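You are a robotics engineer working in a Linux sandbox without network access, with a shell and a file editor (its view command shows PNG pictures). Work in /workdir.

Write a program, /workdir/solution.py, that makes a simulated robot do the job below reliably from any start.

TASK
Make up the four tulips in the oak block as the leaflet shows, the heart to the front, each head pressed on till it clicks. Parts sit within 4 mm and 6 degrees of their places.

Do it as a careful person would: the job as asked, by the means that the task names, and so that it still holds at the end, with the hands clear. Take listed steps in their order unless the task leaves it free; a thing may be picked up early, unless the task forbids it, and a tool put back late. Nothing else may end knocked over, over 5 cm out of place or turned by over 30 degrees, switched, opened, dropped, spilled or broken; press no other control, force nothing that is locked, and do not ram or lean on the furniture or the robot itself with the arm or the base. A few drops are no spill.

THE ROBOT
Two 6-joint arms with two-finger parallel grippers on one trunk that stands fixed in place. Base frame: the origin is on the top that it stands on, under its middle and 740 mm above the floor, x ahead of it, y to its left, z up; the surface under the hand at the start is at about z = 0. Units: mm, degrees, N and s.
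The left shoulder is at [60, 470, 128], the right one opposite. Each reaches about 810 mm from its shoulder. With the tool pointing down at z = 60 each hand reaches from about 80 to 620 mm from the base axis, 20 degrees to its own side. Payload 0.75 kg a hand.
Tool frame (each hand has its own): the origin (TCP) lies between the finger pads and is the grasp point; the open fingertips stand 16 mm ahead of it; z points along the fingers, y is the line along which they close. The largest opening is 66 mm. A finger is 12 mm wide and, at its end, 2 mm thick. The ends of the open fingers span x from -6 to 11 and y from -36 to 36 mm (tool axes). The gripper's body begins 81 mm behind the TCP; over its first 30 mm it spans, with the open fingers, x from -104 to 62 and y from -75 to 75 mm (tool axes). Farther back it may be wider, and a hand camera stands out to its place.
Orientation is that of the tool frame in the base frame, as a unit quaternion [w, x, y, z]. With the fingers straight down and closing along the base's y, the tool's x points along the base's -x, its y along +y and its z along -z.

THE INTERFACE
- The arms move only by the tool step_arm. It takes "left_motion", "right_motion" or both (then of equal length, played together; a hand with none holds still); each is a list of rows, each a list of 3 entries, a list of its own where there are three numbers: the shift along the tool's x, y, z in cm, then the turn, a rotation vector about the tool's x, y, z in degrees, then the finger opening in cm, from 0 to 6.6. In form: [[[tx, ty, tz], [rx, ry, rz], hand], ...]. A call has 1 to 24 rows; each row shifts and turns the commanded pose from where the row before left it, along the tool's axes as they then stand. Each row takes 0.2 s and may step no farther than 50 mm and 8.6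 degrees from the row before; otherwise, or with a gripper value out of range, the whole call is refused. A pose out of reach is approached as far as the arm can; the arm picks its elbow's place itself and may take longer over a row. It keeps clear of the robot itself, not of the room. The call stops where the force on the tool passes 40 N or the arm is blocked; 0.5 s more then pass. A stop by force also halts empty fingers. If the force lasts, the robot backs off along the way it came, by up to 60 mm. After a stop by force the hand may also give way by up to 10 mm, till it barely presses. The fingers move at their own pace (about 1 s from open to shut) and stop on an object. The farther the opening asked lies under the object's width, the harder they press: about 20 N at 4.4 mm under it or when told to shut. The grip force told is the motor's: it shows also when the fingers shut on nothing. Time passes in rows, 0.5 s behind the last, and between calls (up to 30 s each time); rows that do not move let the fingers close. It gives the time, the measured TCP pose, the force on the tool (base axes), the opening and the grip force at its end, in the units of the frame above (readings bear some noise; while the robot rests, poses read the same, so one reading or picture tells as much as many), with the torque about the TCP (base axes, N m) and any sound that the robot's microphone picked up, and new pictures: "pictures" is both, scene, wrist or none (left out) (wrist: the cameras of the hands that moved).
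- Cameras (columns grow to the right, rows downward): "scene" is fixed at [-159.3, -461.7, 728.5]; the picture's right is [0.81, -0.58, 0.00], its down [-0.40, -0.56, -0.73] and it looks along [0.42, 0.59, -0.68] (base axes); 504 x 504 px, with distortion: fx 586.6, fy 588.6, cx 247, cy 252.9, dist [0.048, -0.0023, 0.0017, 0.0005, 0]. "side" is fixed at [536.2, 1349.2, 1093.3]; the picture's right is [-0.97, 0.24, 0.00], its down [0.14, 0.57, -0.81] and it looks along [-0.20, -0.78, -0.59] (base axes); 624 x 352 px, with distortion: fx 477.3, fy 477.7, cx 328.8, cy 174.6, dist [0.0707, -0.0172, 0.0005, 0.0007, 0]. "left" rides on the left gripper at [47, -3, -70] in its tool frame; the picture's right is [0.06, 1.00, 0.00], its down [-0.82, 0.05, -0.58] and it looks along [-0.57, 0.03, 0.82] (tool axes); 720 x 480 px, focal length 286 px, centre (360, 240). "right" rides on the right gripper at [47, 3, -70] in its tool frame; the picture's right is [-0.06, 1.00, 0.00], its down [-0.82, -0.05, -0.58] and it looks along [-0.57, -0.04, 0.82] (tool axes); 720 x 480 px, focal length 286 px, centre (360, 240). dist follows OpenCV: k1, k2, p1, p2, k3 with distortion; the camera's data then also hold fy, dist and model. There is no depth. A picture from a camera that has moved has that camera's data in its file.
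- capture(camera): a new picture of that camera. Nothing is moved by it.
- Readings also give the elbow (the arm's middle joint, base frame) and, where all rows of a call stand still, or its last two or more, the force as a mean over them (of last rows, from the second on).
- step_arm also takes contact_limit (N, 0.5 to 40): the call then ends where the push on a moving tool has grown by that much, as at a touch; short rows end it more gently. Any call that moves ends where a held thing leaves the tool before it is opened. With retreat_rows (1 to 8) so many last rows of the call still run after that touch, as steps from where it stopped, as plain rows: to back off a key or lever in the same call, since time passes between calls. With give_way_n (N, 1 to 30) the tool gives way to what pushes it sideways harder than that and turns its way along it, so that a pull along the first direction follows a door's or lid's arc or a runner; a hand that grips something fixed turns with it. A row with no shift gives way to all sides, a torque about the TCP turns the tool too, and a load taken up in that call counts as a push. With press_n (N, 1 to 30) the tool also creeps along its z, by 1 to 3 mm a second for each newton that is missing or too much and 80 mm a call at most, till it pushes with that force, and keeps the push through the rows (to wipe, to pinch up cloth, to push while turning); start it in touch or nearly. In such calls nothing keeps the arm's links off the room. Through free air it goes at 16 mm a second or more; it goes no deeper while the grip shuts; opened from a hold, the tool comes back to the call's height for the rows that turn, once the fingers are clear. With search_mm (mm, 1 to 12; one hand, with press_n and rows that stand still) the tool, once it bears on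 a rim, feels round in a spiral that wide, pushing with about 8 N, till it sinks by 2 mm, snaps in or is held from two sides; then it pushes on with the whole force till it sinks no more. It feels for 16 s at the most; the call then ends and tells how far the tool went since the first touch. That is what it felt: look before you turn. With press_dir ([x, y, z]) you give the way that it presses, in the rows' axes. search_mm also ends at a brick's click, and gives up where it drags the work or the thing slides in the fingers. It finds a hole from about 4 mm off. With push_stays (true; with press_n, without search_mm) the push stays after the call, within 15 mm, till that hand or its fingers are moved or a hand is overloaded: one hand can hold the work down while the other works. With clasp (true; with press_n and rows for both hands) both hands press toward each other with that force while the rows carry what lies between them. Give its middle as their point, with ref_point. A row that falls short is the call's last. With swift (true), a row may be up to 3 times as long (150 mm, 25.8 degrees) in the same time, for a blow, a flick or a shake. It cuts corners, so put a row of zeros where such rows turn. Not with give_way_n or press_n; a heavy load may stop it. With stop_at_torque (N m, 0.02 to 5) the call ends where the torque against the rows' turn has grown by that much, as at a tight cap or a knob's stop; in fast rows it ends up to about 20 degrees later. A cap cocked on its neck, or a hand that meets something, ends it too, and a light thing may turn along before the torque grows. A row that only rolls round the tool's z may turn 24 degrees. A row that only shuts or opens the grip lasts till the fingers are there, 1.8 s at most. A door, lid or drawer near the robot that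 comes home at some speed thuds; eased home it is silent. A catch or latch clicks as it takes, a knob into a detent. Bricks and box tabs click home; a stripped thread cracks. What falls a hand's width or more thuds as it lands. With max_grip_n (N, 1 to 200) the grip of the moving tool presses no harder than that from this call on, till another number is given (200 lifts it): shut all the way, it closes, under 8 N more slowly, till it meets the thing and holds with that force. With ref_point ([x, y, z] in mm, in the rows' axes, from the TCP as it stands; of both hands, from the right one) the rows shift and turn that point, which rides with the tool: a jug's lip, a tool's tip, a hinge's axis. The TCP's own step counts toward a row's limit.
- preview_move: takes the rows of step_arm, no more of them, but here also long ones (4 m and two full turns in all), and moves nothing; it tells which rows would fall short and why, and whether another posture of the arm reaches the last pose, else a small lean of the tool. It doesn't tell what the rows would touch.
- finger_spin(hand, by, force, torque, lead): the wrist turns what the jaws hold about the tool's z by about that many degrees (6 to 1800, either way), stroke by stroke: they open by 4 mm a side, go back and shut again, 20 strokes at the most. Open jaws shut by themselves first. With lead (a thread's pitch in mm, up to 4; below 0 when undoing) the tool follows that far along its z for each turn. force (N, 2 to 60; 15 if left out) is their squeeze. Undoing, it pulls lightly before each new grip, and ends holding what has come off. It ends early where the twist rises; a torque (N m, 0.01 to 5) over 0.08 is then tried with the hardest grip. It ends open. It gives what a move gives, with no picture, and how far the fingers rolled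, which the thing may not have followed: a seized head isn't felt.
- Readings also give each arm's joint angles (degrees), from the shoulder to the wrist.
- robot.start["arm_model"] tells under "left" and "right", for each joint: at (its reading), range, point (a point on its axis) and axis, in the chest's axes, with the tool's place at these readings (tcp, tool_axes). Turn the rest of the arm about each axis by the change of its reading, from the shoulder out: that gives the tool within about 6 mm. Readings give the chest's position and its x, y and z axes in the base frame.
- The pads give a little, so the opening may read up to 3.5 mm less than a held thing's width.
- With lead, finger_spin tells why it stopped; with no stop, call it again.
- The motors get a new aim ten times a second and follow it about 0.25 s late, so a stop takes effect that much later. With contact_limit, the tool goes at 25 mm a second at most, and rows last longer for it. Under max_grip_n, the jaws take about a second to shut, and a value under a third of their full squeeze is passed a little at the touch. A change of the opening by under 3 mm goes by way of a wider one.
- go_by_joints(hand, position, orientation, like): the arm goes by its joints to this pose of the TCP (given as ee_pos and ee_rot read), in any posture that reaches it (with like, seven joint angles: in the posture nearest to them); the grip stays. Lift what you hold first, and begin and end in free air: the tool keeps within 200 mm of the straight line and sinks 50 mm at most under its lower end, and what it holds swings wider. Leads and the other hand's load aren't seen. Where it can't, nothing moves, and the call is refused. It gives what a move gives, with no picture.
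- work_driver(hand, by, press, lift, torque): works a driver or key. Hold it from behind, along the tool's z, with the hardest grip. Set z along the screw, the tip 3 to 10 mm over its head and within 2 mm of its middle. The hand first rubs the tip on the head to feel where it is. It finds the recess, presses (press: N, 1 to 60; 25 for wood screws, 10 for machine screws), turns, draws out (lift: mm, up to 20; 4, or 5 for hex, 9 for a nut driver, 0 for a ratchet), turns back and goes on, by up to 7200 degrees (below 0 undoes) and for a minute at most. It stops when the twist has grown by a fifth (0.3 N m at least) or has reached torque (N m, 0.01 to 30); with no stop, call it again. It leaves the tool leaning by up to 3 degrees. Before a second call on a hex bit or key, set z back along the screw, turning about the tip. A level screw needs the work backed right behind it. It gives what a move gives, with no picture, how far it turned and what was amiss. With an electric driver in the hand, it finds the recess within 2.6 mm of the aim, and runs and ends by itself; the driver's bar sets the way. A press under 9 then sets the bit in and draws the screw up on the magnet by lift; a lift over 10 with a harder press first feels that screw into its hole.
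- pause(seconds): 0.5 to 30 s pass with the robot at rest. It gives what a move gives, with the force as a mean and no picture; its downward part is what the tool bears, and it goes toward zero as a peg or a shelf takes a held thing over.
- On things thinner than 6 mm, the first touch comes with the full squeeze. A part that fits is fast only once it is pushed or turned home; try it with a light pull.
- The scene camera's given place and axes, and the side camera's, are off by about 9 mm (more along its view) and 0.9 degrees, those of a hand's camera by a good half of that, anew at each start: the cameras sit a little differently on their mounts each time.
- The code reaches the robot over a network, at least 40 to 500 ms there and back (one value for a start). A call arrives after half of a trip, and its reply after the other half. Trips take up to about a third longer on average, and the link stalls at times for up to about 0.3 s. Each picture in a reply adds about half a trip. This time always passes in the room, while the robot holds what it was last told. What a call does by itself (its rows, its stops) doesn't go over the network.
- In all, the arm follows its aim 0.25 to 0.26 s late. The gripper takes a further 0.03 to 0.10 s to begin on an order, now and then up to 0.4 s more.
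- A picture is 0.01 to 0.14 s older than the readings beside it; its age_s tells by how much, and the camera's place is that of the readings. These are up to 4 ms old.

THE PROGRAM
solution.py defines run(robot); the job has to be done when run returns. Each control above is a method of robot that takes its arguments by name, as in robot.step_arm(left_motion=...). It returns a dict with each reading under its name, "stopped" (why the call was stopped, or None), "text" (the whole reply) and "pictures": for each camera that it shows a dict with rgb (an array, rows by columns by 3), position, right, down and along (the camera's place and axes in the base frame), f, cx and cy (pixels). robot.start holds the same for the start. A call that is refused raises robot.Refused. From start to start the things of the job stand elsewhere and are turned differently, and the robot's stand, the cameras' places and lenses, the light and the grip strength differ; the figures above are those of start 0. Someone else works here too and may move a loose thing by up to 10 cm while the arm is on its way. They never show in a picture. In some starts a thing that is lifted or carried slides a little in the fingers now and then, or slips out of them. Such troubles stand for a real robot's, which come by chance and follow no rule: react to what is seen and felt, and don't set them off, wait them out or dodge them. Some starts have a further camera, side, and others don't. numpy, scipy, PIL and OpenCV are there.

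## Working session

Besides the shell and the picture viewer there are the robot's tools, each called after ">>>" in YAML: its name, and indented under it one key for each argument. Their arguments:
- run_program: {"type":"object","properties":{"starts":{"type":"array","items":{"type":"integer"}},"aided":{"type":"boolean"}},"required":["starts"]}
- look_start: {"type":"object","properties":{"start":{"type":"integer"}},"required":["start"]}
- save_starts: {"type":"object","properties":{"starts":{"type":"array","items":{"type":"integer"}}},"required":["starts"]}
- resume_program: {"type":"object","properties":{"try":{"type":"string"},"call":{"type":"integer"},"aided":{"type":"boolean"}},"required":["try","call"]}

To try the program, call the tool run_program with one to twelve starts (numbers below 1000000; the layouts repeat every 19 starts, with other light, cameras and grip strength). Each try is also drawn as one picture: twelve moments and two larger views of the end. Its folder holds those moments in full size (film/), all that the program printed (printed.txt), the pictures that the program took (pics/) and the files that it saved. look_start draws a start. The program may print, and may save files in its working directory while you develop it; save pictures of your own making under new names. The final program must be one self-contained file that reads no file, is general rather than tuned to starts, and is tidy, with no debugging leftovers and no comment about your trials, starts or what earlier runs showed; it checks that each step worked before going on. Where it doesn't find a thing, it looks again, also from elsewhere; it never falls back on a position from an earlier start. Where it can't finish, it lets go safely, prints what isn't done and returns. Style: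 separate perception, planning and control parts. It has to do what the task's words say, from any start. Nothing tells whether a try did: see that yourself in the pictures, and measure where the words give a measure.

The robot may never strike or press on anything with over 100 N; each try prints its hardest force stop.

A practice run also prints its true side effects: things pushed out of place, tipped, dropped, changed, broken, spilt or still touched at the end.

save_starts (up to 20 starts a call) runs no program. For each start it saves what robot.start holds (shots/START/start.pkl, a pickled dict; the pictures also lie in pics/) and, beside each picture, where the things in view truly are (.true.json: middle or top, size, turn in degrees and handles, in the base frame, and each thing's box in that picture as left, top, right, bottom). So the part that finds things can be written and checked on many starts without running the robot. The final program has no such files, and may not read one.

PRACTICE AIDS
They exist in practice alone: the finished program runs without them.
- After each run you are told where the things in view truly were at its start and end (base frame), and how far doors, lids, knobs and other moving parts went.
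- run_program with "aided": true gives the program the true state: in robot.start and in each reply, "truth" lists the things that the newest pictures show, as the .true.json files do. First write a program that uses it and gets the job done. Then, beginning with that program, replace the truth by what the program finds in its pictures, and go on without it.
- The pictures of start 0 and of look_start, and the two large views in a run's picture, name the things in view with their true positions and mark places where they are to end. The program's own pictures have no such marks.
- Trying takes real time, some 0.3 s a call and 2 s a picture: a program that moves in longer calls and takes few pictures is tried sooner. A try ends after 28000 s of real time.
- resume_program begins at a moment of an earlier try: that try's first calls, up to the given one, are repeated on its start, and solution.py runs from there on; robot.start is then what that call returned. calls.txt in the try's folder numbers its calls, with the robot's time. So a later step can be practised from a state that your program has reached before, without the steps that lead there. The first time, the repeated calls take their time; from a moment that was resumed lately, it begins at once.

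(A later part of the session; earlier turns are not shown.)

```bash
cd /workdir && ls && wc -l w/*.py && cat build.sh && cat w/s6_job.py
```

```text
__pycache__
build.sh
pics
runs
shots
solution.py
src
start0
tmp
tools_m.py
w
w_019
w_020
w_021
w_022
    78 w/dev.py
   366 w/s0_geometry.py
   316 w/s1_camera.py
   641 w/s2_parts.py
   659 w/s3_planning.py
   271 w/s4_control.py
   196 w/s5_job.py
   634 w/s6_job.py
    31 w/x_collect.py
    56 w/x_data.py
     5 w/x_go.py
    16 w/x_hyst.py
    12 w/x_leaf.py
    49 w/x_lean.py
    18 w/x_row.py
    12 w/x_stem.py
  3360 total
#!/bin/sh
# usage: build.sh [experiment file]
cd /workdir/w; cat s[0-9]*.py $1 dev.py > ../solution.py; python3 -m py_compile ../solution.py


# =============================================================================================
# The job: handling
# =============================================================================================

class Hands:
    """Picks parts up and puts them on their seats. One hand works while the other's camera watches."""

    def __init__(self, rig, table):
        self.rig, self.table = rig, table
        self.random = np.random.default_rng(0)
        # After setbacks, chance has a say in the choice of grasps and ways, so that others get tried.
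        self.setbacks = 0

    @property
    def planner(self):
        return Planner(self.rig.models, self.rig.scene, self.table.block, lambda: self.random.uniform(0.0, 1.5 * self.setbacks))

    def grasp(self, arm, part, grasp):
        rig = self.rig
        rig.prepare(arm, part.width + 14.0)
        rig.travel(arm, backed(part.pose @ hand_on(grasp), APPROACH))
        fit = find_again(rig.look(arm), part)
        moved = length(place(fit.pose, Z * grasp.height) - place(part.pose, Z * grasp.height))
        note("again", fit.support, moved, fit.pose)
        if fit.support > 0.4 and moved < 6:
            self.table.put(part, fit.pose)
        elif not part.fitted:
            self.table.put(part, None)
            raise Trouble(f"the {part.name} is no longer where it was")
        tool = part.pose @ hand_on(grasp)
        rig.slide(arm, backed(tool, 30), backed(tool, 8))
        rig.settle(arm, tool, 1.0, weights=(1.0, 1.0, 1.0))
        if grasp.depth == FINGER_TIPS:
            # The fingers go on until their tips touch what the part lies on.
            rig.slide(arm, backed(tool, -4.0), pace=2.0, learn=0.0)
        arm.part, arm.held, arm.source = part, inverse(hand_on(grasp._replace(aside=0.0))), None
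        width = rig.grip(arm, 0.0, 20.0)
        note("gripped", width, arm.tool[:3, 3] - tool[:3, 3])
        if not 0.6 * part.width < width < part.width + 4:
            self.let_go(arm)
            self.table.put(part, part.pose if part.fitted else None)
            raise Trouble(f"the fingers missed the {part.name}")
        self.table.put(part, None)

    def lift(self, model, part, grasp):
        arm = self.rig.arm_of(model)
        self.grasp(arm, part, grasp)
        start, axis = arm.tool, (arm.tool @ arm.held)[:3, 2]
        self.rig.slide(arm, shifted(start, 22 * (axis if axis[2] > 0.9 else Z)), pace=4.0, learn=0.3)
        self.rig.slide(arm, shifted(arm.tool, Z * 23))
        return arm, start

    def take(self, parts, seat):
        """Sees to it that a hand holds one of these parts; returns that arm."""
        for arm in self.rig.arms:
            if arm.part in parts:
                return arm
        for part in parts:
            if part.pose is None:
                self.table.search(part)
        try:
            plan = self.planner.pick(parts, seat)
        except NoRoom:
            self.shift_one(parts)
            raise
        arm, start = self.lift(*plan)
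        arm.source = start if isinstance(arm.part, Stem) else None
        return arm

    def shift_one(self, parts):
        """Moves one of these parts to a clear place; if none can be grasped at all, they are to be looked at anew."""
        try:
            plan = self.planner.pick(parts, grasps=loose_grasps_for(parts[0]))
        except NoRoom:
            for part in parts:
                self.table.put(part, None)
            raise
        self.put_down(self.lift(*plan)[0])

    def let_go(self, arm, pose=None):
        """Opens the fingers and draws the hand back; the part is then at this pose, or where the hand had it."""
        part, pose = arm.part, arm.tool @ arm.held if pose is None else pose
        self.rig.grip(arm, part.width + 10.0)
        arm.part = None
        self.table.put(part, pose)
        self.rig.draw_back(arm, part)

    def put_down(self, arm):
        """Returns the held part to its source, or lays it on the table if it has none."""
        part = arm.part
        tool = self.planner.laying(arm.model, part, arm.held) if arm.source is None else shifted(arm.source, Z * 2)
        note("put down", part.name, tool @ arm.held)
        self.rig.park(self.rig.other(arm))
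        self.rig.travel(arm, shifted(tool, Z * 45))
        self.rig.slide(arm, tool, pace=4.0, learn=0.0)
        self.let_go(arm)
        self.table.put(part, None)

    def bring(self, arm, seat):
        """Takes the held part over a seat; returns the way, and the poses from which the other hand can watch."""
        rig = self.rig
        try:
            way, watches = self.planner.fitting(arm.model, arm.part, arm.held, seat)
        except NoRoom:
            self.put_down(arm)
            raise
        note("way", way.cost, bearing(way.tool[:3, 2]), way.depth, arm.model.reach(way.tool))
        rig.park(rig.other(arm))
        rig.grip(rig.other(arm), WIDE_OPEN)
        rig.travel(arm, shifted(way.tool, Z * 2 * HOVER))
        return way, watches

    def see_held(self, arm, views, play):
        """Measures anew how the part sits in the hand; returns whether it was seen."""
        pads = arm.tool @ frame(origin=(PAD_MIDDLE, 0.0, 7.0))
        fit = find_held(views, arm.part, arm.tool @ arm.held, pads, play)
        change = inverse(pads) @ fit.pose @ inverse(arm.tool @ arm.held) @ pads
        note("held", fit.support, change[:3, 3], turn_vector(change))
        # It takes a plain sight to believe that the part has jumped since it was seen a moment ago.
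        seen = fit.support > (0.65 if play < 1 and length(fit.pose[:3, 3] - place(arm.tool, arm.foot)) > 3 else 0.35)
        if seen:
            arm.held = inverse(arm.tool) @ fit.pose
            if abs(turn_vector(change)[1]) > 9:
                arm.source = None
                raise Trouble(f"the {arm.part.name} has turned in the fingers")
        return seen

    def over(self, arm, seat, gap):
        """The tool pose that has the held part in line with a seat, its foot so far above it."""
        part = arm.tool @ arm.held
        return frame(turn_onto(part[:3, 2], seat[:3, 2]) @ part[:3, :3], place(seat, Z * gap)) @ inverse(arm.held)

    def line_up(self, arm, find_seat, gaps):
        """Corrects the hand by both cameras until the part is right over its seat; returns the seat or None."""
        rig, unseen = self.rig, 0
        for attempt in range(9):
            views = rig.look(arm, rig.other(arm))
            if not arm.holds:
                raise Trouble(f"the {arm.part.name} has slipped")
            seat = find_seat(views)
            if seat is None or not self.see_held(arm, views, 1.0 if attempt == unseen else 0.4):
                note("unseen", seat)
                unseen += 1
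                if unseen > 1 + attempt // 3:
                    break
                continue
            off = inverse(seat) @ arm.tool @ arm.held
            aside, lean = length(off[:2, 3]), angle_between(off[:3, 2], Z)
            note("off", off[:3, 3], lean, seat)
            if aside < 0.5 + 0.07 * attempt and lean < 2.5 + 0.2 * attempt and off[2, 3] < gaps[1] + 2:
                return seat
            rough = aside > 2.5 or lean > 5
            rig.settle(arm, self.over(arm, seat, gaps[0 if rough else 1]), 0.8 if rough else 0.45, arm.foot, tries=4)
        return None

    def depth(self, arm, seat):
        return -place(inverse(seat) @ arm.tool, arm.foot)[2]

    def lower(self, arm, seat, depths, rubbing=True):
        """Lowers the held part in small steps and rubs it in where it lags; returns how deep it has got."""
        start = self.over(arm, seat, 0.0)
        for depth in depths:
            self.rig.nudge(arm, shifted(start, -seat[:3, 2] * depth), arm.foot, (1.0, 1.0, 0.7), 0.0)
            note("lower", depth, place(inverse(seat) @ arm.tool, arm.foot), arm.force)
            if rubbing and self.depth(arm, seat) < depth - 2.5:
                self.rig.rub(arm, arm.foot, 1.5)
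                note("rubbed", depth, place(inverse(seat) @ arm.tool, arm.foot), arm.force)
            if self.depth(arm, seat) < depth - 4.5:
                break
        return self.depth(arm, seat)

    def hover(self, arm, seat):
        """Raises the held part off its seat."""
        raised = self.over(arm, seat, 10.0)
        self.rig.slide(arm, raised, pace=4.0, learn=0.0)
        self.rig.settle(arm, raised, 2.0, arm.foot, (1.0, 1.0, 1.0), tries=3)

    def click_on(self, arm, top, find_top):
        """Sets the held head on a stem's pin and presses it home; returns whether it is on the pin."""
        rig, head, snaps = self.rig, arm.part, self.rig.snaps
        self.lower(arm, top, (0.0, 1.5, 3.0), rubbing=False)
        if rig.snaps == snaps:
            views = rig.look(arm, rig.other(arm))
            seen = find_top(views)
            note("in touch", seen is not None and (inverse(seen) @ arm.tool @ arm.held)[:3, 3])
            if seen is None or not self.see_held(arm, views, 0.4) or length(place(inverse(seen) @ arm.tool, arm.foot)[:2]) < 1.2:
                rig.press(arm, 20.0, 11.0 - self.depth(arm, top))
        if rig.snaps == snaps:
            # A head that has caught on the pin takes the stem up with it.
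            self.hover(arm, top)
            if find_top(rig.look(arm, rig.other(arm))) is not None:
                return False
            note("caught")
            self.lower(arm, top, (-4.0, 0.0, 3.0), rubbing=False)
            rig.press(arm, 25.0, 11.0 - self.depth(arm, top))
        note("seated", self.depth(arm, top), rig.snaps - snaps)
        rig.relax(arm)
        head.secured = rig.snaps > snaps
        return True

    def mate(self, arm, seat, find_seat, enter):
        """Gets the held part started on its seat by enter(measured seat); returns that frame and the way."""
        rig = self.rig
        way, watches = self.bring(arm, seat)
        try:
            for watch in rig.visit(rig.other(arm), watches):
                note("watch", bearing(watch[:3, 2]), angle_between(watch[:3, 2], -Z), rig.other(arm).model.reach(watch))
                rig.slide(arm, shifted(way.tool, Z * HOVER), pace=5.0)
                for _ in range(3):
                    found = self.line_up(arm, find_seat, (10.0, 3.5))
                    if found is None:
                        break
                    if enter(found):
                        return found, way
                    self.hover(arm, found)
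            raise Trouble(f"the {arm.part.name} would not go on")
        except Trouble:
            if not arm.holds:
                # A part that slips over its seat may well have fallen onto it.
                return seat.pose, None
            rig.slide(arm, shifted(arm.tool, Z * (2 * HOVER + self.depth(arm, seat.pose))), pace=5.0, learn=0.0)
            raise

    def regrasp(self, part, lift=0.0):
        """Takes hold of a fitted part, so much higher up than usual; returns the arm."""
        grasps = [grasp._replace(height=grasp.height + lift) for grasp in grasps_for(part) if grasp.depth < FINGER_TIPS]
        model, _, grasp = self.planner.pick([part], grasps=grasps)
        self.grasp(self.rig.arm_of(model), part, grasp)
        return self.rig.arm_of(model)

    def push_home(self, part, excess):
        """Takes hold of a stem or a leaf that sits too high, and pushes it down."""
        home = shifted(part.pose, -Z * excess)
        arm = self.regrasp(part, BLOCK_TOP + 12 - part.pose[2, 3] if isinstance(part, Stem) else 0.0)
        try:
            self.rig.slide(arm, shifted(arm.tool, -Z * min(excess, 20.0)), pace=4.0, learn=0.0)
            self.rig.press(arm, 2.5, 8.0)
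            self.rig.relax(arm)
        finally:
            self.let_go(arm, home)

    def pull_out(self, stem):
        """Takes a stem out of its hole and lays it down."""
        arm = self.regrasp(stem, HOLE_DEPTH + 12.0)
        stem.fitted = stem.secured = False
        self.rig.slide(arm, shifted(arm.tool, Z * (HOLE_DEPTH + 15.0)), pace=4.0, learn=0.0)
        self.put_down(arm)

    def leave_upright(self, arm, stem, leaf, foot):
        """Tilts the stem by its held head until that is over the stem's foot, and lets go."""
        try:
            if arm.holds:
                # The leaf's weight tends to tip the stem its way.
                bias = -heading(leaf_direction(leaf.pose))
                lean, about = place(arm.tool, arm.foot) - foot, frame(origin=foot)
                note("upright", lean)
                upright = about @ frame(turn_onto(lean, Z * lean[2] + bias)) @ inverse(about) @ arm.tool
                # A stem that is let go off the floor of its hole would topple as it drops.
                self.rig.settle(arm, shifted(upright, -Z * 0.5), 0.8, arm.foot, (1.0, 1.0, 1.0))
        finally:
            self.let_go(arm, shifted(stem.pose, Z * stem.shoulder))

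    def swing(self, leaf, angle):
        """Turns a leaf on its stem by swinging the hand that holds its collar; returns whether the last grip squared it."""
        rig, foot, direction = self.rig, leaf.pose[:3, 3] * (1, 1, 0) + Z * BLOCK_TOP, leaf_direction(leaf.pose)
        _, model, pitch, strokes = min(self.planner.swings(leaf, foot, direction, angle),
                                       key=lambda swing: swing[0] + length(rig.arm_of(swing[1]).tool[:3, 3] - foot) / 1500)
        arm, at = rig.arm_of(model), strokes[0][0]
        note("swing", angle, arm.side, pitch, strokes)

        def arc(first, last):
            return [collar_hand(foot, azimuth, pitch) for azimuth in np.linspace(first, last, int(abs(last - first) / 4) + 2)[1:]]

        start = collar_hand(foot, at, pitch)
        rig.prepare(arm, leaf.width + 11.0)
        rig.travel(arm, backed(start, rig.space(arm, ignore=[leaf.name]).retreat(start)))
        rig.slide(arm, backed(start, 20), backed(start, 8))
        try:
            for first, last in strokes:
                if first != at:
                    rig.slide(arm, *arc(at, first), learn=0.3)
                rig.settle(arm, collar_hand(foot, first, pitch), 1.0, weights=(1.0, 1.0, 1.0))
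                width = rig.grip(arm, 0.0, 10.0)
                note("collar", width)
                rig.slide(arm, *arc(first, last), learn=0.0)
                note("swung", arm.tool[:3, 3] - collar_hand(foot, last, pitch)[:3, 3], bearing(arm.tool[:3, 2]) - last, arm.width, arm.force)
                rig.grip(arm, leaf.width + 11.0)
< truncated lines 326-383 >
...======

class Job:
    def __init__(self, robot):
        self.rig = Rig(robot, Scene())
        self.table = Table(self.rig)
        self.hands = Hands(self.rig, self.table)
        self.leaves = [None] * len(HOLES)
        # Rehearsals' verdicts on places for the block, the best that was to be had, and the place settled for.
        self.verdicts, self.bearable, self.site = [], 0, None
        # How often the finished tulips have been looked over.
        self.rounds = 0

    def persist(self, step, *arguments):
        """Tries a step until it has worked."""
        for setbacks in range(8):
            self.hands.setbacks = setbacks
            try:
                if setbacks:
                    self.regroup(setbacks % 3 == 0)
                return step(*arguments)
            except (Trouble, ValueError, IndexError) as trouble:
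                # The last two come from fits for which the pictures show too little.
                reason = str(trouble)
                note("SETBACK", step.__name__, arguments, reason if isinstance(trouble, Trouble) else "BUG " + traceback.format_exc())
        raise Trouble(reason)

    def regroup(self, afresh):
        """After a setback: forgets a part that has slipped, and puts one that is held back if asked to start afresh."""
        for arm in self.rig.arms:
            if arm.holds and afresh:
                self.hands.put_down(arm)
            elif arm.part is not None and not arm.holds:
                arm.part.last_seen = place(arm.tool @ arm.held, arm.part.probes[:, :3].mean(0))
                arm.part = None

    def unfit(self, part):
        part.fitted = part.secured = False
        self.table.put(part, None)
        raise Trouble(f"the {part.name} is not in its place")

    def amiss_at(self, block, within):
        """How much a rehearsal finds amiss with the block at this pose; near places share a verdict."""
        table = self.table
        if all(length(spot - block[:2, 3]) > within for spot, _ in self.verdicts):
            self.verdicts.append((block[:2, 3], rehearse(self.rig.models, table.scene, block, table.stems, table.leaves, table.heads)))
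        return min(self.verdicts, key=lambda verdict: length(verdict[0] - block[:2, 3]))[1]

    def turn_block(self):
        """Brings the block, heart to the front, to a place where all the parts can be fitted."""
        rig, table = self.rig, self.table
        for stroke in range(8):
            rig.prepare(rig.right)
            table.seek_block(rig.right)
            askew = abs(wrap(bearing(table.block[:3, 0]) - HEART_TO_FRONT))
            note("block", table.block, askew)
            tell("oak block")
            if self.site is not None and askew < 3.5 and length(table.block[:2, 3] - self.site) < 8.0:
                return
            if askew < 2.0 + 0.2 * stroke and (stroke > 5 or self.amiss_at(table.block, 2.0) <= self.bearable + stroke // 3):
                self.site = table.block[:2, 3]
                return
            spaces = [rig.space(arm, 0.0, ignore=["block"], other=NO_BALLS) for arm in rig.arms]
            planner, ways = BlockPlanner(spaces, rig.scene.obstacles(["block", "table"]), table.block), []
            while len(ways) < 6 and all(amiss > self.bearable + len(ways) // 3 for amiss, _ in ways):
                planner.shunned = [spot for spot, amiss in self.verdicts if amiss > self.bearable]
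                way = planner.search()
                ways.append((self.amiss_at(planner.pose(way[-1][0]), 8.0), way))
            self.bearable, way = min(ways, key=lambda pair: pair[0])
            note("stroke", self.bearable, len(way), planner.pose(way[-1][0]))
            self.hands.move_block(*planner.first_stroke(way))
        raise Trouble("the block could not be turned")

    def insert_stem(self, number):
        hands, table = self.hands, self.table
        stem = table.stems[number]
        if hands.setbacks and not any(other.fitted for other in table.stems) and not any(arm.holds for arm in self.rig.arms):
            # The block may have been moved since it was turned.
            self.turn_block()
        seat = seat_for(stem, table.block, number)
        if not stem.fitted:
            arm = hands.take([stem], seat)
            hole, way = hands.mate(arm, seat, lambda views: find_hole(views, seat.pose),
                                   lambda hole: hands.lower(arm, hole, (-1, 2, 5, 8, 11)) > 7)
            if way:
                self.rig.slide(arm, hands.over(arm, hole, -way.depth), pace=3.0, learn=0.0)
            table.put_block(shifted(table.block, hole[:3, 3] - seat.pose[:3, 3]))
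            stem.fitted = True
            hands.let_go(arm, final_pose(stem, seat_for(stem, table.block, number)))
        self.check_stem(stem)

    def check_stem(self, stem):
        top = place(stem.pose, Z * stem.shoulder)
        excesses = (stem_excess(view, stem) for view in self.table.close_looks(top, (55, 65), 2, [stem]))
        excess = next((excess for excess in excesses if excess is not None), None)
        note("stem excess", excess)
        if excess is None:
            self.unfit(stem)
        if excess < -15.0 or excess > 4.5 and stem.secured:
            # It is another stem than it was taken for, or it is upside down.
            self.hands.pull_out(stem)
            self.unfit(stem)
        if excess > 3.5 and not stem.secured:
            self.table.put(stem, shifted(stem.pose, Z * excess))
            self.hands.push_home(stem, excess)
            stem.secured = True
            raise Trouble(f"the {stem.name} stood too high")

    def top_of(self, number):
        stem = self.table.stems[number]
        return stem.pose @ frame(origin=Z * stem.size)

    def thread_leaf(self, number):
        hands, table, stem = self.hands, self.table, self.table.stems[number]
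        seat = seat_for(table.leaves[0], table.block, number)._replace(pose=self.top_of(number))
        if self.leaves[number] is None:
            arm = hands.take([leaf for leaf in table.leaves if not leaf.fitted], seat)
            leaf = arm.part
            top, way = hands.mate(arm, seat, lambda views: find_stem_top(views, stem),
                                  lambda top: hands.lower(arm, top, (0, 3, 6, 9, 13)) > 8)
            foot = shifted(stem.pose, Z * HOLE_DEPTH)
            self.leaves[number], leaf.fitted = leaf, True
            try:
                if way:
                    line = frame(turn_onto(Z, top[:3, 3] - foot[:3, 3]), top[:3, 3])
                    self.rig.slide(arm, hands.over(arm, line, -way.depth), pace=6.0, learn=0.0)
                    note("down", place(inverse(line) @ arm.tool, arm.foot), arm.force)
            finally:
                hands.let_go(arm, foot @ flat_frame(0, 0, bearing((arm.tool @ arm.held)[:3, 0])))
        self.point_leaf(number)

    def leaf_error(self, number):
        """By how much a threaded leaf has yet to be turned."""
        return wrap(bearing(self.table.block[:3, 0]) + LEAF_DIRECTIONS[number] - leaf_direction(self.leaves[number].pose))

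    def see_leaf(self, number):
        """Measures a threaded leaf from close by."""
        table, leaf, stem = self.table, self.leaves[number], self.table.stems[number]
        views = []
        for view in table.close_looks(place(table.block, HOLES[number] + Z * 42), (25, 40, 55, 65), 3, [leaf, stem]):
            views.append(view)
            if len(views) >= 3:
                table.see_block_again(views)
                fit = find_threaded_leaf(views, shifted(stem.pose, Z * HOLE_DEPTH), stem.size - HOLE_DEPTH)
                if fit:
                    table.put(leaf, fit.pose)
                    note("leaf", number, self.leaf_error(number), fit.support, leaf_direction(fit.pose), bearing(table.block[:3, 0]), fit.pose)
                    tell_leaf(stem.pose)
                    return
        if leaf.secured or table.heads[number].fitted:
            raise Trouble(f"leaf {number + 1} is not to be seen")
        self.leaves[number] = None
        self.unfit(leaf)

    def point_leaf(self, number, within=3.0):
        leaf, trim, squared = self.leaves[number], 0.0, False
        for attempt in range(8):
            self.see_leaf(number)
            error = self.leaf_error(number)
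            if leaf.pose[2, 3] > BLOCK_TOP + 3.5:
                self.hands.push_home(leaf, leaf.pose[2, 3] - BLOCK_TOP)
            elif abs(error) < within + 0.3 * attempt and (leaf.secured or attempt > 1):
                leaf.secured = True
                return
            else:
                # Where the pictures and the fingers' squaring disagree a little, the leaf is set between the two.
                trim = trim + error / 2 if squared and abs(error) < 6.0 else 0.0
                leaf.secured = squared = self.hands.swing(leaf, error + trim)
        raise Trouble(f"leaf {number + 1} could not be pointed the right way")

    def press_head(self, number):
        hands, stem, head = self.hands, self.table.stems[number], self.table.heads[number]
        seat = seat_for(head, self.table.block, number)._replace(pose=self.top_of(number))

        def find_top(views):
            top = find_stem_top(views, stem)
            return None if top is None else shifted(top, -Z * max(0.0, top[2, 3] - seat.pose[2, 3] - 2.0))

        if not head.fitted:
            arm = hands.take([head], seat)
            hands.mate(arm, seat, find_top, lambda top: hands.click_on(arm, top, find_top))
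            head.fitted = True
            hands.leave_upright(arm, stem, self.leaves[number], stem.pose[:3, 3])
        if not head.secured:
            self.see_head(number)
            self.reset_head(number)
        if not head.secured and self.see_head(number) > 2.0:
            raise Trouble(f"the {head.name} has not clicked")
        head.secured = True

    def see_head(self, number):
        """Measures a head on its stem; returns how much too high it sits."""
        table, head, stem, views = self.table, self.table.heads[number], self.table.stems[number], []
        for view in table.close_looks(self.top_of(number)[:3, 3], (60, 70), 2, [head, stem]):
            views.append(view)
            shoulder = find_shoulder(views, stem) if len(views) >= 2 else None
            fit = None if shoulder is None else fit_part(views, head, shoulder, [1, 1, 0.01, 1.5, 1.5, 3], (9, 5, 3, 2))
            if fit and fit.support > 0.35:
                table.put(head, fit.pose)
                note("head", number, fit.support, fit.pose[2, 3] - shoulder[2, 3])
                return fit.pose[2, 3] - shoulder[2, 3]
        self.unfit(head)

    def reset_head(self, number):
        """Takes hold of a head on its stem, presses it if it has not clicked, and stands the tulip upright."""
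        rig, stem, head = self.rig, self.table.stems[number], self.table.heads[number]
        lean = head.pose[:3, 3] - stem.pose[:3, 3]
        arm, snaps = self.hands.regrasp(head), rig.snaps
        foot = place(arm.tool, arm.foot) - lean
        try:
            if not head.secured:
                rig.press(arm, 25.0, 10.0)
                rig.relax(arm)
                head.secured = rig.snaps > snaps
        finally:
            self.hands.leave_upright(arm, stem, self.leaves[number], foot)

    def see_tulips(self):
        """Measures all heads and leaves at once; returns how far each head is from over its hole, and each leaf's error."""
        table = self.table
        views = table.row_looks(self.hands.planner.whim)
        leans, errors = find_head_leans(views, table.block, table.heads), []
        if any(lean is None for lean in leans):
            raise Trouble("not all of the heads are to be seen")
        table.see_block_again(views)
        for number, (stem, leaf, head, lean) in enumerate(zip(table.stems, self.leaves, table.heads, leans)):
            leaning = frame(turn_onto(Z, lean + Z * (stem.shoulder + HEAD_MIDDLE)), stem.pose[:3, 3])
            table.put(head, leaning @ frame(origin=Z * stem.shoulder))
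            fit = fit_closely(list(map(copy.copy, views)), leaf, leaf.pose, [1.5, 1.5, 8, 1.5, 1.5, 1.5])
            if fit.support > 0.3:
                table.put(leaf, fit.pose)
            errors.append(self.leaf_error(number) if fit.support > 0.3 else 5.0)
            note("tulip", number, lean[:2], errors[-1], fit.support)
            tell_tulip(number)
        return leans, errors

    def set_tulips_right(self):
        """Corrects leaves that the heads' fitting has turned and tulips that lean, until one look finds nothing amiss."""
        while self.rounds < 14:
            leans, errors = self.see_tulips()
            most_lean, most_error = 2.6 + 0.1 * self.rounds, 3.2 + 0.2 * self.rounds
            self.rounds += 1
            if max(map(abs, errors)) > most_error:
                for number in np.flatnonzero(np.abs(errors) > most_error):
                    self.point_leaf(number, 2.3)
            elif max(map(length, leans)) > most_lean:
                for number in np.argsort(STEM_LENGTHS):
                    # While the others are seen to, a tulip sinks a little farther toward its leaf.
                    later = leans[number] + 1.2 * heading(leaf_direction(self.leaves[number].pose))
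                    if max(length(leans[number]), length(later)) > most_lean:
                        self.reset_head(number)
            else:
                return
        raise Trouble("they would not all stay as they were set")

    def steps(self):
        """The leaflet's steps in their order."""
        return ([("looking over the table", self.table.survey), ("turning the block", self.turn_block)]
                + [(f"stem {number + 1}", self.insert_stem, number) for number in STEM_ORDER]
                + [(f"leaf {number + 1}", self.thread_leaf, number) for number in LEAF_ORDER]
                + [(f"the {HEAD_COLOURS[number]} head", self.press_head, number) for number in HEAD_ORDER]
                + [("setting the tulips right", self.set_tulips_right)])

    def work_through(self, steps):
        """Does these steps in turn until one fails; returns the names of those that are not done."""
        for k, (name, step, *arguments) in enumerate(steps):
            try:
                self.persist(step, *arguments)
                checkpoint(self, name)
            except Trouble as trouble:
                print(f"Gave up on {name}, because {trouble}.")
                return [name for name, *_ in steps[k:]]
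        return []

    def clear_hands(self):
        for arm in self.rig.arms:
            for move in [self.hands.put_down] * arm.holds + [self.rig.park]:
                try:
                    move(arm)
                except Trouble as trouble:
                    print(f"The {arm.side} hand could not be cleared: {trouble}")


def run(robot):
    job = Job(robot)
    undone = job.work_through(job.steps())
    job.clear_hands()
    print(f"Not done: {', '.join(undone)}." if undone else "The four tulips are made up.")
```

```bash
cd /workdir && sed -n 320,390p w/s6_job.py; cat w/s5_job.py; cat w/dev.py
```

```text
        try:
            squeeze = max(10.0 - self.setbacks, 7.0)
            for force in (0.0, squeeze / 2, squeeze):
                carry(steps[:1], force)
            grip, lead = inverse(span()) @ block, np.zeros(3)
            note("squeezed", grip, rig.left.force, rig.right.force, rig.left.tool[:3, 3], rig.right.tool[:3, 3])
            for (start, before), (goal, pitches) in zip(steps, steps[1:]):
                shares, within = (1 / 3, 2 / 3, 1.0), 1.0 if goal is steps[-1][0] else 1.6
                # The block lags behind the hands' commands, so these lead it.
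                for _ in range(4):
                    carry([(shifted(between(start, goal, share), lead * (1, 1, 0)) @ flat_frame(0, 0, lead[2]),
                            np.add(before, np.subtract(pitches, before) * share)) for share in shares], squeeze)
                    reached, shares = span() @ grip, (1.0, 1.0)
                    lag = np.r_[goal[:2, 3] - reached[:2, 3], bearing((inverse(reached) @ goal)[:3, 0])]
                    note("lag", lag, lead, rig.left.force, rig.right.force)
                    lead = np.clip(lead + 0.6 * lag, (-14.0, -14.0, -7.0), (14.0, 14.0, 7.0))
                    if length(lag * (0.3, 0.3, 1.0)) < within:
                        break
            self.table.put_block(span() @ grip)
            carry([(self.table.block, pitches)] * 2, 0.0, 6.0)
        finally:
            for arm in rig.arms:
                rig.slide(arm, backed(arm.tool, 32), pace=9.0, learn=0.3)


# =============================================================================================
# The job: the leaflet's steps
# =============================================================================================

class Job:
    def __init__(self, robot):
        self.rig = Rig(robot, Scene())
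        self.table = Table(self.rig)
        self.hands = Hands(self.rig, self.table)
        self.leaves = [None] * len(HOLES)
        # Rehearsals' verdicts on places for the block, the best that was to be had, and the place settled for.
        self.verdicts, self.bearable, self.site = [], 0, None
        # How often the finished tulips have been looked over.
        self.rounds = 0

    def persist(self, step, *arguments):
        """Tries a step until it has worked."""
        for setbacks in range(8):
            self.hands.setbacks = setbacks
            try:
                if setbacks:
                    self.regroup(setbacks % 3 == 0)
                return step(*arguments)
            except (Trouble, ValueError, IndexError) as trouble:
                # The last two come from fits for which the pictures show too little.
                reason = str(trouble)
                note("SETBACK", step.__name__, arguments, reason if isinstance(trouble, Trouble) else "BUG " + traceback.format_exc())
        raise Trouble(reason)

    def regroup(self, afresh):
        """After a setback: forgets a part that has slipped, and puts one that is held back if asked to start afresh."""
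        for arm in self.rig.arms:
            if arm.holds and afresh:
                self.hands.put_down(arm)
            elif arm.part is not None and not arm.holds:
                arm.part.last_seen = place(arm.tool @ arm.held, arm.part.probes[:, :3].mean(0))
                arm.part = None

    def unfit(self, part):
        part.fitted = part.secured = False
        self.table.put(part, None)
        raise Trouble(f"the {part.name} is not in its place")

    def amiss_at(self, block, within):
        """How much a rehearsal finds amiss with the block at this pose; near places share a verdict."""
        table = self.table


# =============================================================================================
# The job: looking
# =============================================================================================

class Table:
    """What is known of the things on the table, and the looking that it comes from."""

    def __init__(self, rig):
        self.rig, self.scene = rig, rig.scene
        self.block, self.calibrated = None, False
        self.stems = [Stem(size) for size in STEM_LENGTHS]
        self.leaves = [Leaf(number) for number in range(1, len(HOLES) + 1)]
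        self.heads = [Head(colour) for colour in HEAD_COLOURS]
        # Until they have been seen, the parts and the leaflet may be anywhere within these.
        self.scene.put_box("unseen", frame(origin=(300, 0, 0)), (500, 600, 85))
        self.scene.put_box("leaflet", frame(turn(Y * 25), (440, 110, 0)) @ frame(origin=(100, 0, 100)), (100, 320, 200))

    def put(self, part, pose):
        part.pose = pose
        self.scene.drop(part.name)
        if pose is not None:
            part.last_seen = place(pose, part.probes[:, :3].mean(0))
            self.scene.put_part(part, pose)

    def put_block(self, pose):
        """Notes the block's pose; what is fitted to it has moved along."""
        before, self.block = self.block, levelled(pose)
        self.scene.put_block(self.block)
        for part in self.stems + self.leaves + self.heads:
            if part.fitted and part.pose is not None:
                self.put(part, self.block @ inverse(before) @ part.pose)

    def views_of(self, arm, spot, distance, count, azimuth=None):
        self.rig.prepare(arm)
        poses = survey_views(self.rig.space(arm), np.array(spot, float), distance, count, azimuth)
        return [self.rig.look(arm) for _ in self.rig.visit(arm, poses)]

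    def seek_block(self, arm):
        """Looks over the table from several places until the block is seen."""
        spots = [(320, 20), (250, 20), (390, 20), (320, 140), (320, -100)]
        if self.block is not None:
            spots.insert(0, self.block[:2, 3])
        for x, y in spots:
            for _ in self.rig.visit(arm, overhead_views(self.rig.space(arm), np.array([x, y, BLOCK_TOP]), 3)):
                fit = find_block(self.rig.look(arm))
                if fit:
                    self.put_block(refit_block([fit.marks[0].view], fit.pose).pose if self.calibrated else fit.pose)
                    return fit
        raise Trouble("the block is not to be seen")

    def calibrate(self):
        """Looks at the block from many postures, to learn how each arm and camera is off."""
        rig = self.rig
        for _ in range(3):
            finger_fits, block_fits = [], []
            for arm in (rig.right, rig.left):
                rig.park(rig.other(arm))
                fits = [self.seek_block(arm)]
                for _ in rig.visit(arm, varied_views(rig.space(arm), place(self.block, Z * BLOCK_TOP), 8)):
                    fits.append(find_block(rig.look(arm)))
                fits = [fit for fit in fits if fit]
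                finger_fits += find_fingers([fit.marks[0].view for fit in fits])
                block_fits += fits
            block, misfits = calibrate(rig.models, finger_fits, block_fits, self.block)
            self.put_block(block)
            note("calibrate", misfits, [arm.model.errors.copy() for arm in rig.arms], self.block)
            if len(block_fits) >= 10 and np.percentile(misfits, 85) < 5:
                self.calibrated = True
                return [fit.marks[0].view for fit in block_fits]
        raise Trouble("the cameras could not be calibrated")

    def note_stems(self, views):
        for stem, fit in find_stems(views, self.stems).items():
            if not stem.fitted:
                self.put(stem, on_the_table(stem, fit.pose))

    def survey_stems(self):
        """Finds the stems and their rest, with the left hand's camera."""
        arm, seen = self.rig.left, []
        for spot in ((270, 260, 20), (220, 190, 20), (340, 320, 20), (200, 330, 20), (350, 170, 20)):
            views = self.views_of(arm, spot, 380, 3, -80)
            fits = find_stems(views, self.stems)
            seen += views
            if fits:
                middle = np.median([place(fit.pose, Z * stem.size / 2) for stem, fit in fits.items()], 0)
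                plainest = max(fits.values(), key=lambda fit: fit.support)
                self.note_stems(self.views_of(arm, middle, 290, 3, bearing(plainest.pose[:3, 2]) - 90))
            if all(stem.pose is not None for stem in self.stems):
                break
        raised = [stem.pose @ frame(origin=Z * stem.shoulder / 2) for stem in self.stems if stem.pose is not None and stem.pose[2, 3] > 12]
        if raised:
            middle = np.mean(raised, 0)
            rest = flat_frame(*middle[:2, 3], bearing(middle[:3, 2]), middle[2, 3] - REST_STEMS)
            half = REST_HALF[1] + 20.0 * (len(self.stems) - len(raised))
            self.scene.put_box("rest", rest, (REST_HALF[0], half, REST_PLATE))
            for side in (1, -1):
                self.scene.put_box(f"rail {side}", rest @ frame(origin=X * REST_RAILS * side), (4.0, half, REST_TOP), rim=True)
        return seen

    def survey_board(self):
        """Finds the heads, the leaves and their peg board, with the right hand's camera."""
        arm, seen = self.rig.right, []
        for spot in ((310, -180, 30), (240, -110, 30), (400, -250, 30), (230, -270, 30), (400, -100, 30)):
            views = self.views_of(arm, spot, 380, 3, 70)
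            seen += views
            fits = [find_head(views, head, around(spot, 260)) for head in self.heads if head.colour != "white"]
            if sum(fit is not None for fit in fits) < 2:
                continue
            middle = np.median([fit.pose[:3, 3] for fit in fits if fit], 0)
            views = self.views_of(arm, middle + Z * 25, 260, 3, 80)
            for head in self.heads:
                fit = find_head(views + seen[-3:], head, around(middle, 130))
                self.put(head, fit and fit.pose)
            views = self.views_of(arm, middle + (110, 10, 15), 260, 4, 80)
            for leaf, fit in zip(self.leaves, find_leaves(views, around(middle + (130, 10, 0), 170), len(self.leaves))):
                self.put(leaf, fit.pose)
            if all(part.pose is not None for part in self.leaves + self.heads):
                break
        feet = np.array([part.pose[:3, 3] for part in self.leaves + self.heads if part.pose is not None and part.pose[2, 2] > 0.9])
        board = find_board(views, feet)
        if board is None:
            raise Trouble("the peg board is not to be seen")
        self.scene.put_box("board", board, (*BOARD_HALF, BOARD_TOP), rim=True)
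        self.scene.balls["pegs"] = balls(place(board, np.vstack([PEGS + Z * z for z in (2, 6, 10, PEG_TOP - BOARD_TOP - 2)])), 2.8)
        self.scene.put_box("beyond the board", frame(origin=(300, board[1, 3] - 460, 0)), (500, 300, 45))
        note("board", board)
        return seen

    def survey(self):
        views = self.calibrate()[::2] + self.survey_stems() + self.survey_board()
        for view in views:
            view.update()
        leaflet = find_leaflet(views)
        if leaflet is not None:
            back = frame(turn(Y * LEAFLET_LEAN)) @ frame(origin=(70, 0, LEAFLET_HEIGHT / 2))
            self.scene.put_box("leaflet", leaflet @ back, (73, LEAFLET_HALF + 5, LEAFLET_HEIGHT / 2 + 5), rim=True)
            self.scene.put_box("leaflet's foot", leaflet @ frame(origin=X * (LEAFLET_DEPTH + 60) / 2), (LEAFLET_DEPTH / 2 - 25, LEAFLET_HALF + 5, 100))
        self.scene.drop("unseen")
        note("survey", leaflet)
        note("parts", [(part.name, part.pose) for part in self.stems + self.leaves + self.heads])

    def rescan(self, part, spot, distance, radius):
        """Takes new pictures of a place and notes the loose parts of this one's kind that they show."""
        arm = self.rig.left if spot[1] > 20 else self.rig.right
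        views, region = self.views_of(arm, (*spot[:2], 20.0), distance, 3), around(spot, radius)
        if len(views) < 2:
            return
        if isinstance(part, Stem):
            self.note_stems(views)
        elif isinstance(part, Head):
            fit = find_head(views, part, region)
            self.put(part, fit and fit.pose)
        else:
            self.put(part, None)
            for fit in find_leaves(views, region, len(self.leaves)):
                known = [leaf for leaf in self.leaves if leaf.pose is not None and length(leaf.pose[:3, 3] - fit.pose[:3, 3]) < 12]
                leaf = next(iter(known or [leaf for leaf in [part] + self.leaves if leaf.pose is None and not leaf.fitted]), None)
                if leaf is not None and not leaf.fitted:
                    self.put(leaf, fit.pose)

    def search(self, part):
        """Looks for a part where it was last, then all over the table."""
        spots = sorted(box_corners((200, 400), (-330, -110, 110, 330), [0]), key=lambda spot: length(spot - part.last_seen))
        for spot in [part.last_seen] + spots:
            self.rescan(part, spot, 330, 200)
            if part.pose is not None:
                self.rescan(part, part.last_seen, 260, 90)
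            if part.pose is not None:
                note("found", part.name, part.pose)
                return
        raise Trouble(f"the {part.name} is not to be found")

    def close_looks(self, target, pitches, count, ignore):
        """Yields pictures of a thing on the block from one side after another, up to count from each hand."""
        rig, seen = self.rig, self.scene.obstacles([part.name for part in ignore])
        poses = {arm: close_views(rig.space(arm, WIDE_OPEN, other=NO_BALLS), target, pitches, seen, self.block[:3, 0], count)
                 for arm in rig.arms}
        for arm in sorted(rig.arms, key=lambda arm: (-len(poses[arm]), length(arm.tool[:3, 3] - target))):
            rig.prepare(arm)
            for _ in rig.visit(arm, poses[arm]):
                yield rig.look(arm)

    def row_looks(self, whim):
        """One picture of the whole row of tulips from each hand."""
        rig, views = self.rig, []
        for arm in sorted(rig.arms, key=lambda arm: length(arm.tool[:3, 3] - self.block[:3, 3])):
            rig.prepare(arm)
            views += [rig.look(arm) for _ in itertools.islice(rig.visit(arm, row_views(rig.space(arm), self.block, whim)), 1)]
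        return views

    def see_block_again(self, views):
        fit = refit_block(views, self.block)
        if fit.support > 0.15:
            self.put_block(fit.pose)


import os, pickle, time, traceback
np.set_printoptions(precision=2, suppress=True, linewidth=170)
LOG = []
class Spy:
    def __init__(s, robot):
        s.robot, s.start, s.Refused, s.n = robot, robot.start, robot.Refused, 0
        s.keep(robot.start, 'start', {})
    def keep(s, r, name, kw):
        d = dict(r); d['pictures'] = {k: {a: b for a, b in p.items() if a != 'rgb'} for k, p in r.get('pictures', {}).items()}
        d.update(n=s.n, call=name, kw={k: v for k, v in kw.items() if not k.endswith('motion')}, wall=time.time(), cpu=time.process_time())
        for p in r.get('pictures', {}).values(): p['n'] = s.n
        LOG.append(d); Spy.last = r
        for t in r.get('truth') or []: TRUTH.setdefault(t['name'], []).append((s.n, t))
    def __getattr__(s, name):
        def call(**kw):
            if os.path.exists('/workdir/STOP') or os.path.exists('STOP') or time.time() - LOG[0]['wall'] > 20000: raise RuntimeError('stopped by hand')
            r = getattr(s.robot, name)(**kw); s.n += 1; s.keep(r, name, kw); return r
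        return call
TRUTH = {}
NOTES = []
def _short(v):
    if isinstance(v, np.ndarray) and v.shape == (4, 4): return 'T%s z%s x%s' % (v[:3, 3].round(1), v[:3, 2].round(2), v[:3, 0].round(2))
    if isinstance(v, float): return '%.2f' % v
    if isinstance(v, (list, tuple)): return '[' + ', '.join(map(_short, v)) + ']'
    return str(v)
def note(*a):
    n = LOG[-1]['n'] if LOG else -1
    NOTES.append((n,) + tuple(tuple(x) if hasattr(x, '_fields') else x for x in a))
    with open('notes.txt', 'a') as f: f.write('%d t%.0f %s\n' % (n, next((r['time_s'] for r in LOG[::-1] if 'time_s' in r), 0), ' '.join(map(_short, a))))
def savelog():
    pickle.dump(dict(log=LOG, notes=NOTES), open('log.pkl', 'wb'))
def start_number(): return int(os.getcwd().split('start')[-1].split('_')[0])
class _P(pickle.Pickler):
    def persistent_id(s, o):
        if isinstance(o, Spy): return '@robot'
        if isinstance(o, type) and globals().get(o.__name__) is o and o.__module__ == __name__: return o.__name__
def checkpoint(job, name):
    n = LOG[-1]['n']; note('CHECKPOINT', name); job.last_done = name
    with open('ck_%d.pkl' % n, 'wb') as f: _P(f).dump(job)
    savelog()
def restore(robot, run, n):
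    class U(pickle.Unpickler):
        def persistent_load(s, k): return robot if k == '@robot' else globals()[k]
    robot.n = n; LOG[-1]['n'] = n
    job = U(open('/workdir/runs/%s/ck_%d.pkl' % (run, n), 'rb')).load()
    note('calibrate', [], [a.model.errors.copy() for a in job.rig.arms], job.table.block)
    NOTES.append((n, 'models', [a.model.__dict__ for a in job.rig.arms]))
    return job
def tell(*names):
    for name in names:
        L = TRUTH.get(name)
        for n, t in (L or []):
            if n == L[-1][0]: note('truth', n, name, t.get('centre'), 'yaw', t.get('yaw'), 'tilt', t.get('tilt'), t.get('foot_top_z'))
def tell_leaf(hole):
    for t in Spy.last.get('truth') or []:
        if t['name'] == 'tulip leaf' and length(np.array(t['centre'][:2]) - hole[:2, 3]) < 22: note('truth leaf', t['centre'], 'dir', wrap(t['yaw'] + 90), 'tilt', t['tilt'])
def tell_tulip(k):
    if 'oak block' not in TRUTH or HEAD_COLOURS[k] + ' tulip head' not in TRUTH: return
    b, h = TRUTH['oak block'][-1][1], TRUTH[HEAD_COLOURS[k] + ' tulip head'][-1][1]
    hole = place(flat_frame(*b['centre'][:2], b['yaw']), HOLES[k])
    L = [t for n, t in TRUTH['tulip leaf'][-12:] if length((t['centre'] - hole)[:2]) < 22]
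    note('  true', k, (h['centre'] - hole)[:2], L and wrap(b['yaw'] + LEAF_DIRECTIONS[k] - L[-1]['yaw'] - 90))
def go_on(job, count=99):
    steps = job.steps()
    k = [s[0] for s in steps].index(job.last_done) + 1 if hasattr(job, 'last_done') else job.done
    for a, v in (('bearable', 0), ('site', None), ('rounds', 0)): job.__dict__.setdefault(a, v)
    print('undone', job.work_through(steps[k:k + count]))
    job.clear_hands()
STEM_NAMES = ['short stem', 'longest stem', 'long stem', 'shortest stem']
_main = globals().get('experiment') or run
def run(robot):
    try: _main(Spy(robot))
    except Exception:
        note('CRASH', traceback.format_exc()); print(traceback.format_exc()[-600:])
    finally:
        import resource; note('end cpu', time.process_time(), 'MB', resource.getrusage(0).ru_maxrss // 1024, 'wall', time.time() - LOG[0]['wall']); savelog()
```

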